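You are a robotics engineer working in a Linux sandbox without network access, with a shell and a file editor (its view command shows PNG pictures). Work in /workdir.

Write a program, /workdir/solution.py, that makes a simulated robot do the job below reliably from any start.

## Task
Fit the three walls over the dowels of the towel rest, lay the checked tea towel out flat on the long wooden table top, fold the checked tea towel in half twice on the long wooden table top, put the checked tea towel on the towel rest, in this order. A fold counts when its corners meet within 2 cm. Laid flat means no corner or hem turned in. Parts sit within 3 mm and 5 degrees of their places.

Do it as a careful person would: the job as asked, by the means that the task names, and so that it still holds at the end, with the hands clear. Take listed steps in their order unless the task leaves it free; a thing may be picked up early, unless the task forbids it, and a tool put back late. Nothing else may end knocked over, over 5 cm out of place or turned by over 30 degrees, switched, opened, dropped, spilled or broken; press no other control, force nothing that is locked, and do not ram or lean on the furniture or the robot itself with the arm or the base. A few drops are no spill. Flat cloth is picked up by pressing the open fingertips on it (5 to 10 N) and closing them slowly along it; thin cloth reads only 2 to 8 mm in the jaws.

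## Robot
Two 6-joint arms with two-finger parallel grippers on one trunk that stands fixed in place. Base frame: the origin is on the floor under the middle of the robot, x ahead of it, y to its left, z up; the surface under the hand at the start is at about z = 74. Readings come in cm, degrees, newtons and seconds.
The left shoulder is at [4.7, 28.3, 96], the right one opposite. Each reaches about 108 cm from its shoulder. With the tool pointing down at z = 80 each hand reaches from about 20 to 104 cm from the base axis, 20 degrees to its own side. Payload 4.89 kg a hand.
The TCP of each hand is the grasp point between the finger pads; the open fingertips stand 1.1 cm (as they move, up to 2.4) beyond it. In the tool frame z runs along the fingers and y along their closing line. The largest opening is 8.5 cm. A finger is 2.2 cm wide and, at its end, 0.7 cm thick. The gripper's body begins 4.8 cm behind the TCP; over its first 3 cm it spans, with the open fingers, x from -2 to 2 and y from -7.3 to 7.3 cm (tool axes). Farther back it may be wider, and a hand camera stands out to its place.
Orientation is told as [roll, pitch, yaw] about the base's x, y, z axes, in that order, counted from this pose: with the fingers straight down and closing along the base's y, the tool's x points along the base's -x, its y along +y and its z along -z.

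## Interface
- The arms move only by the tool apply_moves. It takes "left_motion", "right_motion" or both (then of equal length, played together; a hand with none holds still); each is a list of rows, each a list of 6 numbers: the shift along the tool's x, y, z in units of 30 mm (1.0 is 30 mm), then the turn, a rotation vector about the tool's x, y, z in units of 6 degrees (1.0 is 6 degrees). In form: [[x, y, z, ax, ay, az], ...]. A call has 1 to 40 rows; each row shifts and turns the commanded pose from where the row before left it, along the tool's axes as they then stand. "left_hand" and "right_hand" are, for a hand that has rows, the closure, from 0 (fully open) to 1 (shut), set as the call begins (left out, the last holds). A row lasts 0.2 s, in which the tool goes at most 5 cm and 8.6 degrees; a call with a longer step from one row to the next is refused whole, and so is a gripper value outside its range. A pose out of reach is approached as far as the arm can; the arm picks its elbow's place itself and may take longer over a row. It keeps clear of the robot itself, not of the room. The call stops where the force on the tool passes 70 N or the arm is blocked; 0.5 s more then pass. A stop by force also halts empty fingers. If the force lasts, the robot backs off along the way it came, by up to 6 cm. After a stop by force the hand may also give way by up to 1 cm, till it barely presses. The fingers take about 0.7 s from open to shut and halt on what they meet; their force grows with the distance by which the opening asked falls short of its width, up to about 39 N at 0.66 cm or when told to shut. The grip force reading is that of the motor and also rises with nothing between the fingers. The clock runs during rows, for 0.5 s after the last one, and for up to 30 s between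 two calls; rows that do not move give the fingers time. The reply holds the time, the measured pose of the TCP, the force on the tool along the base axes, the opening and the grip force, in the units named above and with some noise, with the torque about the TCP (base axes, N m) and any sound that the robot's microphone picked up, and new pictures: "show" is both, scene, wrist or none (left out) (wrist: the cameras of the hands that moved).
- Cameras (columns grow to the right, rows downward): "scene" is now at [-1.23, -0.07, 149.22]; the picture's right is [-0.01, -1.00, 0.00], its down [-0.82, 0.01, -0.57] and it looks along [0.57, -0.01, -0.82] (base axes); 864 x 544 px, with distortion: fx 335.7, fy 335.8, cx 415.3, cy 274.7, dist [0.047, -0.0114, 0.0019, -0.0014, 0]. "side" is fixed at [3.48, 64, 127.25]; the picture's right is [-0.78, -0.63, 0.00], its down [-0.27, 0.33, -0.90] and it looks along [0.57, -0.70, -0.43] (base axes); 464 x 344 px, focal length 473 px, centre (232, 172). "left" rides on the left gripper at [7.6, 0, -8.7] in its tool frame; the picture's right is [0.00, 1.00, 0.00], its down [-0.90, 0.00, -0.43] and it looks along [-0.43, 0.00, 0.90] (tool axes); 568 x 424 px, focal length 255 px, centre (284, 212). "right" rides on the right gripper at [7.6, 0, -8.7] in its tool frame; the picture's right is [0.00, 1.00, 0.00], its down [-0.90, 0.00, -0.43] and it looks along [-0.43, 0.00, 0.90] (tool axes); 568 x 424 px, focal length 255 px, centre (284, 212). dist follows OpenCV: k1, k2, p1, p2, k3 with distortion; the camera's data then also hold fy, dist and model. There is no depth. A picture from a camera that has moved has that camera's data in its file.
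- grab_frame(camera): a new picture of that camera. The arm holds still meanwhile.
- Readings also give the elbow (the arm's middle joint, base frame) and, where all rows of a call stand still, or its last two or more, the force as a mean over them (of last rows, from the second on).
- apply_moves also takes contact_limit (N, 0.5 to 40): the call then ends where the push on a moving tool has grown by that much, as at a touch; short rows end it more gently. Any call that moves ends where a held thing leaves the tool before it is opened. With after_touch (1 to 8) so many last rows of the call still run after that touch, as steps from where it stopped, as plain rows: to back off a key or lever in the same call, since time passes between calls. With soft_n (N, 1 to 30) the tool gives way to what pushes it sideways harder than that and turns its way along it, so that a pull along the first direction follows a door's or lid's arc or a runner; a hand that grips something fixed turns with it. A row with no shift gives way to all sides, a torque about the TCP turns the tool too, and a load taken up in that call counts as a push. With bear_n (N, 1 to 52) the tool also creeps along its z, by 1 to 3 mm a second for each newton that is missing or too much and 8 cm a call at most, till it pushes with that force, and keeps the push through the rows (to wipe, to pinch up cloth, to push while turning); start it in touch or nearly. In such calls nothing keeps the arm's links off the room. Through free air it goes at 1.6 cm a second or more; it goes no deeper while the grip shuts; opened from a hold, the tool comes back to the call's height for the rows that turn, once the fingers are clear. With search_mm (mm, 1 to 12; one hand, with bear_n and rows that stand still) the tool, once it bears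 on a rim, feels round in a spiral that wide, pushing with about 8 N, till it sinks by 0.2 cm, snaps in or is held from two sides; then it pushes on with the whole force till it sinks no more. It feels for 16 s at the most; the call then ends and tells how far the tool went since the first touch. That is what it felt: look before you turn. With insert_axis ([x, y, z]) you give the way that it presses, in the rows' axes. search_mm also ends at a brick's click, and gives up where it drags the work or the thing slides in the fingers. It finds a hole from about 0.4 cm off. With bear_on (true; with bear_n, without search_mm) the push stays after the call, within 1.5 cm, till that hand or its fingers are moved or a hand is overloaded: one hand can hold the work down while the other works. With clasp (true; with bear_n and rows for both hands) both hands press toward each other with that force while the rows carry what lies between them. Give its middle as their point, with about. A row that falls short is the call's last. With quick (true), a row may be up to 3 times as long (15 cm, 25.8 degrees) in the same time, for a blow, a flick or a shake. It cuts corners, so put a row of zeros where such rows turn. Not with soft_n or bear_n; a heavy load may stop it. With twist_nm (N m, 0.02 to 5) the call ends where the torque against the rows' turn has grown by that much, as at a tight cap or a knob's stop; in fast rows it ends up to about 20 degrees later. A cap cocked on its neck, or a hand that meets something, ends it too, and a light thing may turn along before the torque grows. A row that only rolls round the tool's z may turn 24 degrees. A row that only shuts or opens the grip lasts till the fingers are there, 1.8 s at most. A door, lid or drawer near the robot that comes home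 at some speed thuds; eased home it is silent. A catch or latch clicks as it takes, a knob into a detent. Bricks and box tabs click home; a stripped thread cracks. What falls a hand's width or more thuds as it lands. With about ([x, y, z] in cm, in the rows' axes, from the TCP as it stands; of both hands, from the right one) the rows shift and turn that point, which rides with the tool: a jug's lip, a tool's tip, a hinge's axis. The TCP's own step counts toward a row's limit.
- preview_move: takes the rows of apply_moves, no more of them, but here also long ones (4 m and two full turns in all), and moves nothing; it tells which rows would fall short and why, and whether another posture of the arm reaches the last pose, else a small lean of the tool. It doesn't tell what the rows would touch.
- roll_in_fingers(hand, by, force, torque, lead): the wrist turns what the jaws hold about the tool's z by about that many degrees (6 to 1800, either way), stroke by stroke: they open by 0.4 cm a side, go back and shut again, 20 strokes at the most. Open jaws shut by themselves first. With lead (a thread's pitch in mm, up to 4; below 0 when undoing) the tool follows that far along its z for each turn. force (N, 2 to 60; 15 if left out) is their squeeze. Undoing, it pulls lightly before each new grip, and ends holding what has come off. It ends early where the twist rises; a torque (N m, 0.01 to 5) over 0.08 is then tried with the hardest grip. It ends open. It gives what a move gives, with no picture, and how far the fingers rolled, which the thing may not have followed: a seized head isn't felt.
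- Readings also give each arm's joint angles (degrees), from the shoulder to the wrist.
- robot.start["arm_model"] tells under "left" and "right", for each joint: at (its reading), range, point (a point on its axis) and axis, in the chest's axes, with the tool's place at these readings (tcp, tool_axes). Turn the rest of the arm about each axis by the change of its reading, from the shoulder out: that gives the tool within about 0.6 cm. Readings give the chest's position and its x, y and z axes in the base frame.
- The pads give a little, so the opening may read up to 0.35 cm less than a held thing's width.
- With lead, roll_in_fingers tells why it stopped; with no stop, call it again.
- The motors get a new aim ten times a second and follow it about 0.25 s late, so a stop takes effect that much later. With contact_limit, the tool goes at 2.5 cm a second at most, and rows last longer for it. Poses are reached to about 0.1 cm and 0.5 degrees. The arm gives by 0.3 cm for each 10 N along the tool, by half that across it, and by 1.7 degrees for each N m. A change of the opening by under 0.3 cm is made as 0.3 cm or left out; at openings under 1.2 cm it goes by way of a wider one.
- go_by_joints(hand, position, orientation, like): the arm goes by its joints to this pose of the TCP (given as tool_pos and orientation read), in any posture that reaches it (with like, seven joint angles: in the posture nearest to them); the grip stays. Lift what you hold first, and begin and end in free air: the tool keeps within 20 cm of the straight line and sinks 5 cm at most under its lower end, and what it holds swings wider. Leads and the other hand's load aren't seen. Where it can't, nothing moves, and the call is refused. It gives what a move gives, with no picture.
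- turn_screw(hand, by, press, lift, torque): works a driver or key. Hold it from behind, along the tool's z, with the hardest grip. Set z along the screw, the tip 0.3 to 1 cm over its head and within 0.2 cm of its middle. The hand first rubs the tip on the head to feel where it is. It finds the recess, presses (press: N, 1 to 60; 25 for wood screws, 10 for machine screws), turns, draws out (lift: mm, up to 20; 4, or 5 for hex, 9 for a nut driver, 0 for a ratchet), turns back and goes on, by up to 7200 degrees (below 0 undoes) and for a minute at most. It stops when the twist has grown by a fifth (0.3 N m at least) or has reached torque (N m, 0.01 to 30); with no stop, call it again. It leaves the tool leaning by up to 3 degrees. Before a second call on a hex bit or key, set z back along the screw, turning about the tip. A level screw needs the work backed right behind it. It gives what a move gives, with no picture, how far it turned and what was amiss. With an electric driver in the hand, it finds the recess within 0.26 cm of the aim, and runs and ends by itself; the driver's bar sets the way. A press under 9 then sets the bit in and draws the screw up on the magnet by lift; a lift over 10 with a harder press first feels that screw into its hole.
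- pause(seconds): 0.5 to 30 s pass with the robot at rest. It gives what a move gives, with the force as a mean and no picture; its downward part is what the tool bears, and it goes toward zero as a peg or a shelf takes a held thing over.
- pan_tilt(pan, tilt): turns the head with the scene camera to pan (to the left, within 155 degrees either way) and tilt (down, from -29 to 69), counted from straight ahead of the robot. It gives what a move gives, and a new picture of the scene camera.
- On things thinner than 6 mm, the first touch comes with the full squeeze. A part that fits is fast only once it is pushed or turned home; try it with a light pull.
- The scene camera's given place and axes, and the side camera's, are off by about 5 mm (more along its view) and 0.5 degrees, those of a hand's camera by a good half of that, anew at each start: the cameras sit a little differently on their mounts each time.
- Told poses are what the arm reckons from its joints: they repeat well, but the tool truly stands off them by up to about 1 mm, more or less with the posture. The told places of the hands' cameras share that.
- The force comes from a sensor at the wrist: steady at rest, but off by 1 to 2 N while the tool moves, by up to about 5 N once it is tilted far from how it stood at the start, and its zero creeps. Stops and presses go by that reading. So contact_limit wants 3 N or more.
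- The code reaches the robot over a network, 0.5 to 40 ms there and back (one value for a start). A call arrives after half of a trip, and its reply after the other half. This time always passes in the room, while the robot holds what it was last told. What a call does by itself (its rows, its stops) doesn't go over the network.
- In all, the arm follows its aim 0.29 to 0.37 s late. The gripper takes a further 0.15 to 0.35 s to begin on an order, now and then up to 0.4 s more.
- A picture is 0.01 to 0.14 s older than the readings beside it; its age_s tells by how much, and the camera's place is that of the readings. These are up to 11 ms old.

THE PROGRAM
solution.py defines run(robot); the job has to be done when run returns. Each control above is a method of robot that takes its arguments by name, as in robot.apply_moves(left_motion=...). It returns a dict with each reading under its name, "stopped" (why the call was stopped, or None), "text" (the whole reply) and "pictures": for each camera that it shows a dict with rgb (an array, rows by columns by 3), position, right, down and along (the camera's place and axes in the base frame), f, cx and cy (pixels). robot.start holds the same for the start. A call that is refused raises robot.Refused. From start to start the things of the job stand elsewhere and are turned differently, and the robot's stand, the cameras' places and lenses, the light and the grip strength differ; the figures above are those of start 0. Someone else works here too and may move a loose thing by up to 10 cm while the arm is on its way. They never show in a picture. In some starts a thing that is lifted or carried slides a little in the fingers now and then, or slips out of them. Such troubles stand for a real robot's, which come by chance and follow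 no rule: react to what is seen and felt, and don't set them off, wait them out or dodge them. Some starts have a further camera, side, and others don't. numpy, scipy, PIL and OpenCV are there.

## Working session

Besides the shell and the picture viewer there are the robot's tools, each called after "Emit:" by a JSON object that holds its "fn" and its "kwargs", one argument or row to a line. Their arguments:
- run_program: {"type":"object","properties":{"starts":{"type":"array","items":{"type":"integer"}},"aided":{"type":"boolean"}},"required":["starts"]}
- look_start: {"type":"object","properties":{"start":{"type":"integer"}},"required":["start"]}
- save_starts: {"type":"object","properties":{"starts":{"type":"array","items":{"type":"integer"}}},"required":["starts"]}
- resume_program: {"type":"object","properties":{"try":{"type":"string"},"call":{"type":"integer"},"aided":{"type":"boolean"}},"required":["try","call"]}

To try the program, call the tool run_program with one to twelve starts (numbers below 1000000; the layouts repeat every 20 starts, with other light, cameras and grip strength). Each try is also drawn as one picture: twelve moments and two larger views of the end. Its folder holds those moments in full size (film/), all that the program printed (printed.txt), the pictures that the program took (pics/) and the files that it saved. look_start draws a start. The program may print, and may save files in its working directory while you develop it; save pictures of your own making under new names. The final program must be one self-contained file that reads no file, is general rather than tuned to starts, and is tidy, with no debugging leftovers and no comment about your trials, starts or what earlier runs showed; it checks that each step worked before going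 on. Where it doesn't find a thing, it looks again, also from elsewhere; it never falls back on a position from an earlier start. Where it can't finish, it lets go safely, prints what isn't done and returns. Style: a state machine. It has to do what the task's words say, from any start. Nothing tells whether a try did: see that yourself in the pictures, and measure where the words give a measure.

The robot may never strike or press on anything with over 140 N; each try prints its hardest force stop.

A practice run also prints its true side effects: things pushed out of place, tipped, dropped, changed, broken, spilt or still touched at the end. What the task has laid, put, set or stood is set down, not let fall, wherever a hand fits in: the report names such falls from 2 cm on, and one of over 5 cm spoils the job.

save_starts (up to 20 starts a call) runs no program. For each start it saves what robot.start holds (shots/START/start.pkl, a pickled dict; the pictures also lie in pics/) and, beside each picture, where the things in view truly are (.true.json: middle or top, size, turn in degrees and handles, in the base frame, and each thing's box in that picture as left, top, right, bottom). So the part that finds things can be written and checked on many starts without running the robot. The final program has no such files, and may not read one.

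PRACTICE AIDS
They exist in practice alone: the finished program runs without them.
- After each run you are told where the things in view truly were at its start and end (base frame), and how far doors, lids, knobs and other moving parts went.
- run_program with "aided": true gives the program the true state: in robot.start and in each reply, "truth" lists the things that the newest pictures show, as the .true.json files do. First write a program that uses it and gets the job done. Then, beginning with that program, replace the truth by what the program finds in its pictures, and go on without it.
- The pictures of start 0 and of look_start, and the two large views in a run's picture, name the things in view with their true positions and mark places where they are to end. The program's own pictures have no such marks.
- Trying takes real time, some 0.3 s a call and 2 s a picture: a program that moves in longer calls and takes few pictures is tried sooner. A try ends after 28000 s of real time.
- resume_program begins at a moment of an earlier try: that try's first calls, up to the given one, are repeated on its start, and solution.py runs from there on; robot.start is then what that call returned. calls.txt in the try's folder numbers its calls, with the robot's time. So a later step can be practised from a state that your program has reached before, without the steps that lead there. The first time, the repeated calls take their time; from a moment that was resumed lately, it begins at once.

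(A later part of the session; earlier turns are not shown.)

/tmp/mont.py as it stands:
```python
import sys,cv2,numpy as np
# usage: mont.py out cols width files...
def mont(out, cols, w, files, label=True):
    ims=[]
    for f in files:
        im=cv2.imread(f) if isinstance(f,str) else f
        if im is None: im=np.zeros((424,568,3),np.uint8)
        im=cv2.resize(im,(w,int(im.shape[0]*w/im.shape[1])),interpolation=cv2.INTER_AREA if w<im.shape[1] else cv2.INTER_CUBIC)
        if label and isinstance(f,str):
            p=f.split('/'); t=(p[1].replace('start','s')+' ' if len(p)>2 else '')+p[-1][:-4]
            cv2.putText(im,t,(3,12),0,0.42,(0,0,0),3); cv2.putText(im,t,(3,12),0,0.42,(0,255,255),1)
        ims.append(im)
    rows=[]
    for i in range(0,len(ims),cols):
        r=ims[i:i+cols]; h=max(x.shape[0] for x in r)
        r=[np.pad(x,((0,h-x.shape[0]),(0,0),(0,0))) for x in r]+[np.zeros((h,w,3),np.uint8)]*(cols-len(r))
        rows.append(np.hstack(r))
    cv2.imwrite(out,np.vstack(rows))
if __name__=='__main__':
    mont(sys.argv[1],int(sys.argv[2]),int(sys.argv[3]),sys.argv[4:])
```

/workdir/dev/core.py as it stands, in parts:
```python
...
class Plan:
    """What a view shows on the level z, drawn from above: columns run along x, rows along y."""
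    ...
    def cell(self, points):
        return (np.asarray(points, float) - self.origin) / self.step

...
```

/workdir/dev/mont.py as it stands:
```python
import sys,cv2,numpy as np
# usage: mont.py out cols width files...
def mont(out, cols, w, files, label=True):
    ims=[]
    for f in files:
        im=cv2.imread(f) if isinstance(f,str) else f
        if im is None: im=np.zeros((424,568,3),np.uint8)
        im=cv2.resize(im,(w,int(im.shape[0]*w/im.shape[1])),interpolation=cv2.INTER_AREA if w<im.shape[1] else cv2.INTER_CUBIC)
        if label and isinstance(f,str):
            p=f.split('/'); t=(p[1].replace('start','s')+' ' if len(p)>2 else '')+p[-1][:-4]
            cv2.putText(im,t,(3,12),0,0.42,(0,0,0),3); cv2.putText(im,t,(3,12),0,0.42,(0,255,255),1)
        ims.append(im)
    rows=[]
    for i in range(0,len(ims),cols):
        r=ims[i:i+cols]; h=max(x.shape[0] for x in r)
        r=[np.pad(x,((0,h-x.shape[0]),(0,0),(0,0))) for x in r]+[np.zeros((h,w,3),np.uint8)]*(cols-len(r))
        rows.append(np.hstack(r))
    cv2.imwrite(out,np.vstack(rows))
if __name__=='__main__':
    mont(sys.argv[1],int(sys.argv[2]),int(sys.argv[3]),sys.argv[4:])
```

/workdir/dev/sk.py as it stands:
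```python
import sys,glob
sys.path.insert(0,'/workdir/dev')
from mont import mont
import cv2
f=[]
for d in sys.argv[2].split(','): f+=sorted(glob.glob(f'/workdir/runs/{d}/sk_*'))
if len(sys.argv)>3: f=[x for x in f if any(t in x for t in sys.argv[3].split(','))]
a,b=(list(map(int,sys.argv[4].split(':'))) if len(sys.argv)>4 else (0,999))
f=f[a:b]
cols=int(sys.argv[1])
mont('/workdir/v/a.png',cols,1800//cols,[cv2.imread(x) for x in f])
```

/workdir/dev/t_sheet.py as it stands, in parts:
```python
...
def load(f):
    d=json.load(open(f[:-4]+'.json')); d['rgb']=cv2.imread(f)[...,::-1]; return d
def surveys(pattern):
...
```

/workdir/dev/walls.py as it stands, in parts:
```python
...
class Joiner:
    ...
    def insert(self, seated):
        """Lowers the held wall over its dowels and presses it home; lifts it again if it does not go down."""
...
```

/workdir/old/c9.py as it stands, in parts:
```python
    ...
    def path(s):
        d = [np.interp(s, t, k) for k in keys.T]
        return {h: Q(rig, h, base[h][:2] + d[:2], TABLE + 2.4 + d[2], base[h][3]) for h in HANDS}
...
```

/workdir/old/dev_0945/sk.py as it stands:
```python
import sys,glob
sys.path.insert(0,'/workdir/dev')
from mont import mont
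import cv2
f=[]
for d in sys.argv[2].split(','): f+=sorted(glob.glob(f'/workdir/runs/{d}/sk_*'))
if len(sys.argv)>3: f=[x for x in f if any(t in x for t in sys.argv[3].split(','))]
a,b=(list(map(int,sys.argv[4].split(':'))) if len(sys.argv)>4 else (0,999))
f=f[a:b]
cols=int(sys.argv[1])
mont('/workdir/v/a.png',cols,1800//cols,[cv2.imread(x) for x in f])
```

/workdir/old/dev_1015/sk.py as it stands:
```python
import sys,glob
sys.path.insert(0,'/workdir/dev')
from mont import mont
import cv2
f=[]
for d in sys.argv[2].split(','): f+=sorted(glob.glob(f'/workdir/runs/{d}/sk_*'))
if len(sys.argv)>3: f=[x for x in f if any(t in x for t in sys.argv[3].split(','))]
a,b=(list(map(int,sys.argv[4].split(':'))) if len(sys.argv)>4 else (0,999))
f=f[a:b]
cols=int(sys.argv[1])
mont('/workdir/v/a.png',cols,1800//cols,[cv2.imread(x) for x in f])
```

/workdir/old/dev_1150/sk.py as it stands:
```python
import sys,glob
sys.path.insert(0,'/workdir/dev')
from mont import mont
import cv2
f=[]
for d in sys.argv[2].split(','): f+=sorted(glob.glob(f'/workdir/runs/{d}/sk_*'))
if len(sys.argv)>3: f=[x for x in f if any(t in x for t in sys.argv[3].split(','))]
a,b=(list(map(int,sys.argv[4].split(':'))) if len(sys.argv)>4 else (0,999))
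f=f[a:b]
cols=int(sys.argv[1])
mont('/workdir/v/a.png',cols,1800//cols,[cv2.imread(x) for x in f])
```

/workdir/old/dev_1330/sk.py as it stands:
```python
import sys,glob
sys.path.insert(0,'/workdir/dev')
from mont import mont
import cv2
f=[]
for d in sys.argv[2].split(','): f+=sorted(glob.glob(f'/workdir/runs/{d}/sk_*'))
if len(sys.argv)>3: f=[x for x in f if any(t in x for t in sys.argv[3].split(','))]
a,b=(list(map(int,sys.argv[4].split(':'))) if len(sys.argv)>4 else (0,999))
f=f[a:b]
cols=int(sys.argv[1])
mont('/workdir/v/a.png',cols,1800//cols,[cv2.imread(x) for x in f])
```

View /workdir/v/a.png

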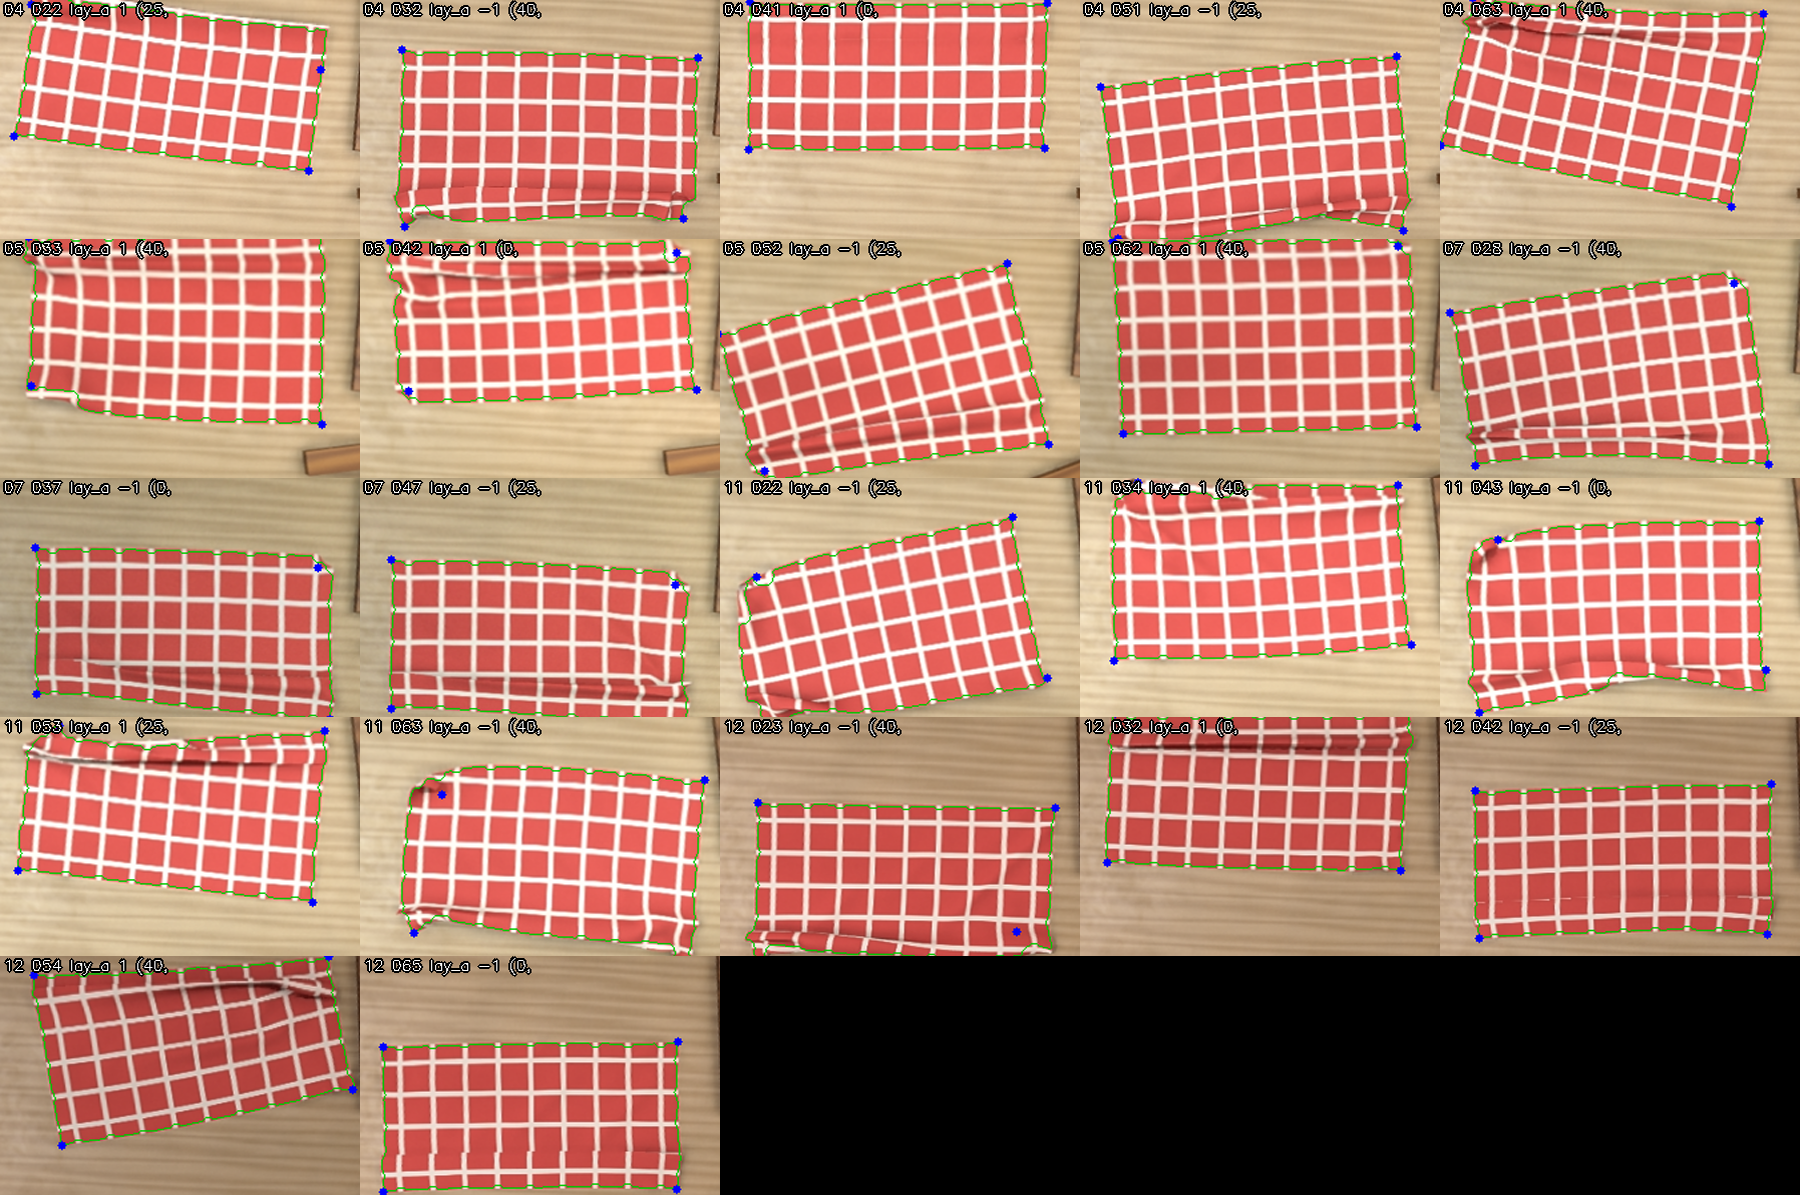

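```bash
cd /workdir && python3 dev/sk.py 8 045_start112 prof 0:24; grep -A14 -E "^2[56][0-9]\." runs/045_start112/trace.txt | sed -n '1,400p' | awk '$1>268 && $1<292' | sort -u -n | cut -c1-280
```

```text
269.8 apply_moves [22, 22] {} l [ 42.41  36.15  80.32 -89.9   -0.07  39.8 ] F[ 0.  -0.4 -1.7] w0.24 g37 r [42.4  -6.31 80.37 89.86 -0.01 39.8 ] F[ 0.7 -0.2  1.3] w0.43 g5  
271.6 apply_moves [6, 6] {} l [ 43.4   36.13  76.65 -89.94  -0.15  39.8 ] F[-0.8 -0.8 -1.2] w0.24 g37 r [43.52 -6.22 76.58 89.9   0.07 40.3 ] F[0.6 0.2 1.5] w0.43 g4  
273.9 apply_moves [8, 8] {} l [ 38.44  36.07  77.19 -90.1    0.2    0.3 ] F[ 0.5 -0.4  0. ] w0.24 g38 r [38.36 -6.27 77.18 90.1   0.1  -0.2 ] F[-0.3  0.4  0.9] w0.43 g5  
276.0 apply_moves [7, 7] {'bear_n': 4.0} l [ 38.46  36.06  76.7  -90.1    0.2    0.4 ] F[ 0.4 -0.8  4.2] w0.24 g37 r [38.38 -6.28 76.82 90.1   0.1  -0.2 ] F[-0.5  0.3  1.6] w0.43 g5  
277.4 apply_moves [4] {'bear_n': 4.0} r [38.39 -6.28 76.71 90.1   0.1  -0.2 ] F[-0.1  0.2  2.6] w0.43 g5  
278.8 apply_moves [1, 1] {'bear_n': 4.0, 'left_hand': 0.45882352941176474, 'right_hand': 0.45882352941176474} l [ 38.38  36.07  76.63 -90.1    0.2    0.4 ] F[ 0.1 -0.5  0. ] w4.63 g0 r [38.38 -6.32 76.5  90.1  -0.2  -0.1 ] F[-0.9 -0.2  0.4] w4.63 g0  
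280.8 apply_moves [7, 7] {'bear_n': 4.0} l [ 35.27  36.68  76.32 -90.1    0.1    0.3 ] F[ 1.8 -2.   5.6] w4.68 g1 r [35.26 -6.8  76.25 90.1  -0.1  -0.6 ] F[ 1.4 -0.2  4.9] w4.68 g2  
282.9 apply_moves [7, 7] {} l [ 35.26  36.68  85.24 -90.1    0.2    0.4 ] F[ 0.  -0.9 -2. ] w4.63 g0 r [35.21 -6.9  85.1  90.1  -0.2  -0.1 ] F[-0.5  0.1  0. ] w4.63 g0  
287.1 apply_moves [18] {'right_hand': 0.0} r [ 41.96 -31.98 108.38  -0.1    0.3   -0.2 ] F[-0.8  0.1  0. ] w8.52 g0  
291.3 apply_moves [18] {'left_hand': 0.0} l [ 48.27  14.92 117.4   -0.1    0.1    0.1 ] F[ 0.6 -0.7 -0.7] w8.52 g0  
```

View /workdir/v/a.png

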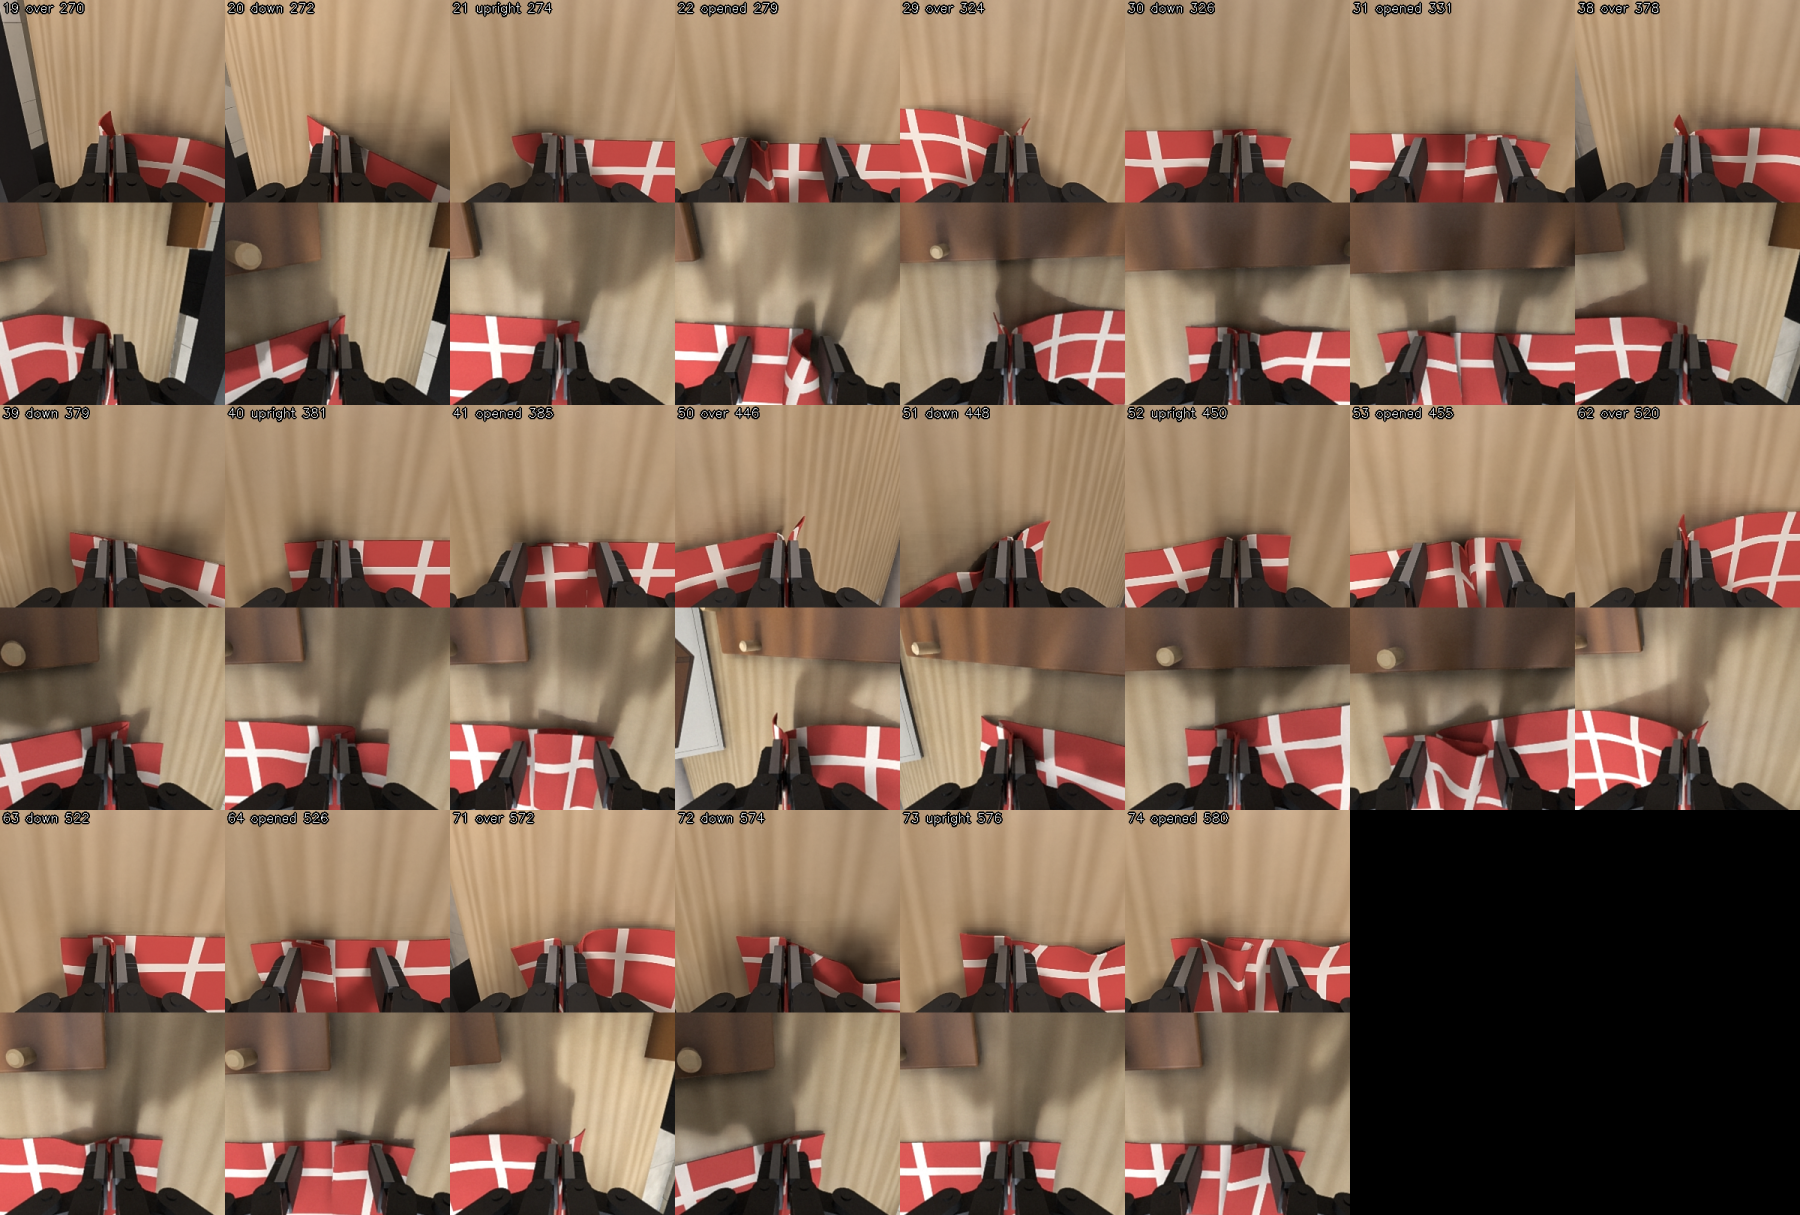

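```bash
cd /workdir && cat > dev/zoomc.py <<'E'
"""zoomc.py rundir : raw crops of survey pictures round each true corner"""
import sys,glob,json,cv2,numpy as np
sys.path.insert(0,'/workdir/dev')
from mont import mont
exec(open('/workdir/dev/core.py').read())
ims=[]
for spec in sys.argv[1:]:
    d,k=spec.split(':'); k=int(k)
    for f in sorted(glob.glob(f'/workdir/runs/{d}/pics/*.json')):
        if f.endswith('true.json') or 'scene' in f: continue
        j=json.load(open(f))
        print(f, j.keys()); break
E
python3 dev/zoomc.py 045_start107:0; ls runs/045_start107/pics | wc -l; cat dev/t_sheet.py; python3 dev/sk.py 8 045_start107,045_start111 snap2,survey 4:40
```

```text
/workdir/runs/045_start107/pics/000_left.json dict_keys(['position', 'right', 'down', 'along', 'f', 'cx', 'cy', 'age_s'])
168
"""surveys of earlier runs with the true corners: python3 dev/t_sheet.py RUNGLOB"""
import pickle,glob,sys,json,re,ast
src=''.join(open(f'/workdir/dev/{p}.py').read() for p in ['core','wallvis','walls','clothvis'])
exec(compile(src,'all.py','exec'))
np.set_printoptions(precision=1,suppress=True,linewidth=250)
sys.path.insert(0,'/workdir/dev'); from mont import mont
def load(f):
    d=json.load(open(f[:-4]+'.json')); d['rgb']=cv2.imread(f)[...,::-1]; return d
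def surveys(pattern):
    out=[]
    for d in sorted(glob.glob(f'/workdir/runs/{pattern}')):
        fix={h:np.zeros(6) for h in HANDS}; seen=[]
        for l in open(d+'/log.txt'):
            m=re.search(r'calibrated (\w+) \[([^\]]*)\]',l)
            if m: fix[m.group(1)]=np.array(m.group(2).split(),float)
            m=re.search(r'\| *([\d.]+)\] +seen (\[\[.*\]\]) ([\d.]+)',l)
            if m: seen.append((float(m.group(1)),np.array(ast.literal_eval(m.group(2))),float(m.group(3))))
        times={int(l.split()[0]):float(l.split()[1]) for l in open(d+'/calls.txt') if l.split()[0].isdigit()}
        pics=[(f,load(f)) for f in sorted(glob.glob(d+'/pics/*.png')) if 'scene' not in f and 'side' not in f]
        pics=[(f,p) for f,p in pics if p['position'][2]>TABLE+47]
        pics=[(f,p) for f,p in pics if Outline(View(p,rows=ABOVE_FINGERS),(55,20),110).area>100][-len(seen):] if seen else []
        for (f,p),(t,K,o) in zip(pics,seen):
            out.append((d.split('/')[-1],t,View(p,fix['left' if 'left' in f else 'right'],ABOVE_FINGERS),K,o))
    return out
if __name__=='__main__':
    S=surveys(sys.argv[1]); pickle.dump([(a,t,v.picture,K,o) for a,t,v,K,o in S],open('/workdir/v/surveys_%s.pkl'%sys.argv[1][:3],'wb')); print(len(S))
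```

View /workdir/v/a.png

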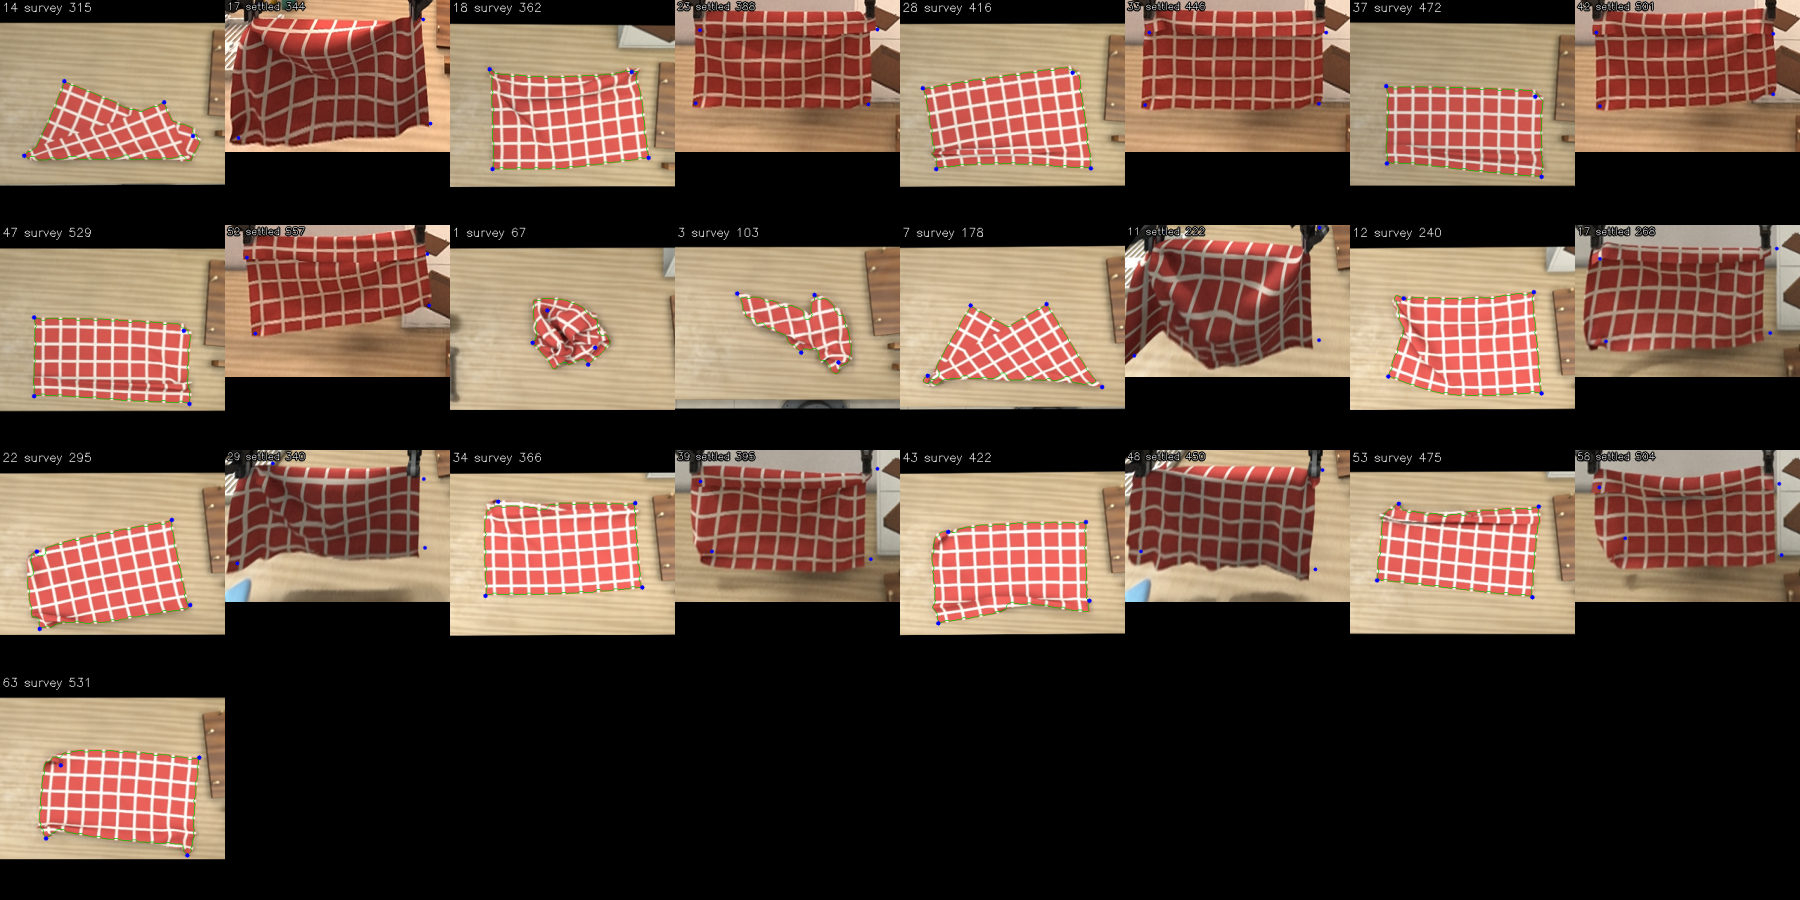

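```bash
cd /workdir && grep "snap settled" runs/045_start107/log.txt runs/045_start111/log.txt | cut -c1-200; cat > dev/zoomc.py <<'E'
"""zoomc.py RUNGLOB [a:b] : crops of survey pictures round each true corner"""
import sys
sys.argv,args=sys.argv[:1],sys.argv[1:]
exec(open('/workdir/dev/t_sheet.py').read().split("if __name__")[0])
ims=[]
for pat in args[0].split(','):
  S=surveys(pat)
  S=[s for s in S if s[4]>0.7]
  for name,t,v,K,o in S:
    c=K.mean(0)
    order=sorted(range(4),key=lambda i:(-np.sign(K[i,0]-c[0]),-K[i,1]))
    for i in order:
        p=Plan(v,K[i,:2]+1.0*np.sign(c[:2]-K[i,:2]),11,0.05,74.3)
        im=np.clip(p.rgb,0,255).astype(np.uint8)[...,::-1].copy()
        cv2.circle(im,tuple(int(x) for x in p.cell(K[i,:2])),3,(255,0,0),-1)
        im=np.ascontiguousarray(np.rot90(im[::-1]))
        cv2.putText(im,'%s %d k%d z%.1f'%(name[-3:],t,i,K[i,2]-74),(3,14),0,0.5,(0,0,0),3);cv2.putText(im,'%s %d k%d z%.1f'%(name[-3:],t,i,K[i,2]-74),(3,14),0,0.5,(255,255,255),1)
        ims.append(im)
a,b=(list(map(int,args[1].split(':'))) if len(args)>1 else (0,999))
mont('/workdir/v/a.png',8,220,ims[a:b])
E
python3 dev/zoomc.py 045_start107,045_start111
```

```text
runs/045_start107/log.txt:[1069|343.6]    snap settled [[1.5, 21.2, 1.6], [0.6, -21.4, -1.4], [-1.5, -23.1, -23.9], [-2.8, 21.1, -24.8]]
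runs/045_start107/log.txt:[1200|388.0]    snap settled [[0.5, 23.2, -22.3], [-0.7, -20.2, -21.4], [-0.6, -22.4, -3.0], [0.3, 22.0, -3.7]]
runs/045_start107/log.txt:[1438|446.1]    snap settled [[-0.2, 23.0, -22.0], [-0.7, -20.3, -21.3], [-1.1, -22.1, -3.2], [-0.8, 21.5, -3.4]]
runs/045_start107/log.txt:[1650|501.2]    snap settled [[-0.2, 21.8, -22.4], [-0.3, -21.4, -19.3], [-1.2, -21.3, -3.6], [-1.1, 22.1, -3.4]]
runs/045_start107/log.txt:[1938|557.2]    snap settled [[-0.7, 20.0, -22.4], [-0.6, -22.8, -15.6], [-0.9, -22.4, -2.6], [-1.0, 22.0, -3.5]]
runs/045_start111/log.txt:[ 629|221.9]    snap settled [[0.6, -20.2, -26.1], [-3.0, 21.4, -22.1], [-0.4, 18.1, 2.9], [1.6, -20.4, 1.3]]
runs/045_start111/log.txt:[ 772|268.0]    snap settled [[0.9, -22.2, -2.5], [-2.5, 20.4, -2.6], [-4.6, 17.7, -20.4], [0.9, -20.5, -23.9]]
runs/045_start111/log.txt:[1043|340.1]    snap settled [[0.8, -21.7, -22.2], [-1.8, 22.4, -20.2], [1.8, 18.4, -2.0], [0.2, -21.4, -3.5]]
runs/045_start111/log.txt:[1226|394.7]    snap settled [[1.3, -22.4, -1.6], [-0.3, 21.6, -3.6], [-0.2, 18.7, -21.2], [0.7, -20.7, -24.0]]
runs/045_start111/log.txt:[1434|450.2]    snap settled [[-0.7, -19.4, -24.2], [-0.1, 23.9, -21.0], [2.9, 19.3, -1.7], [1.5, -21.2, -3.3]]
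runs/045_start111/log.txt:[1631|503.7]    snap settled [[-1.3, -22.8, -3.4], [-1.5, 21.0, -4.1], [2.1, 16.6, -20.0], [0.2, -23.4, -22.4]]
```

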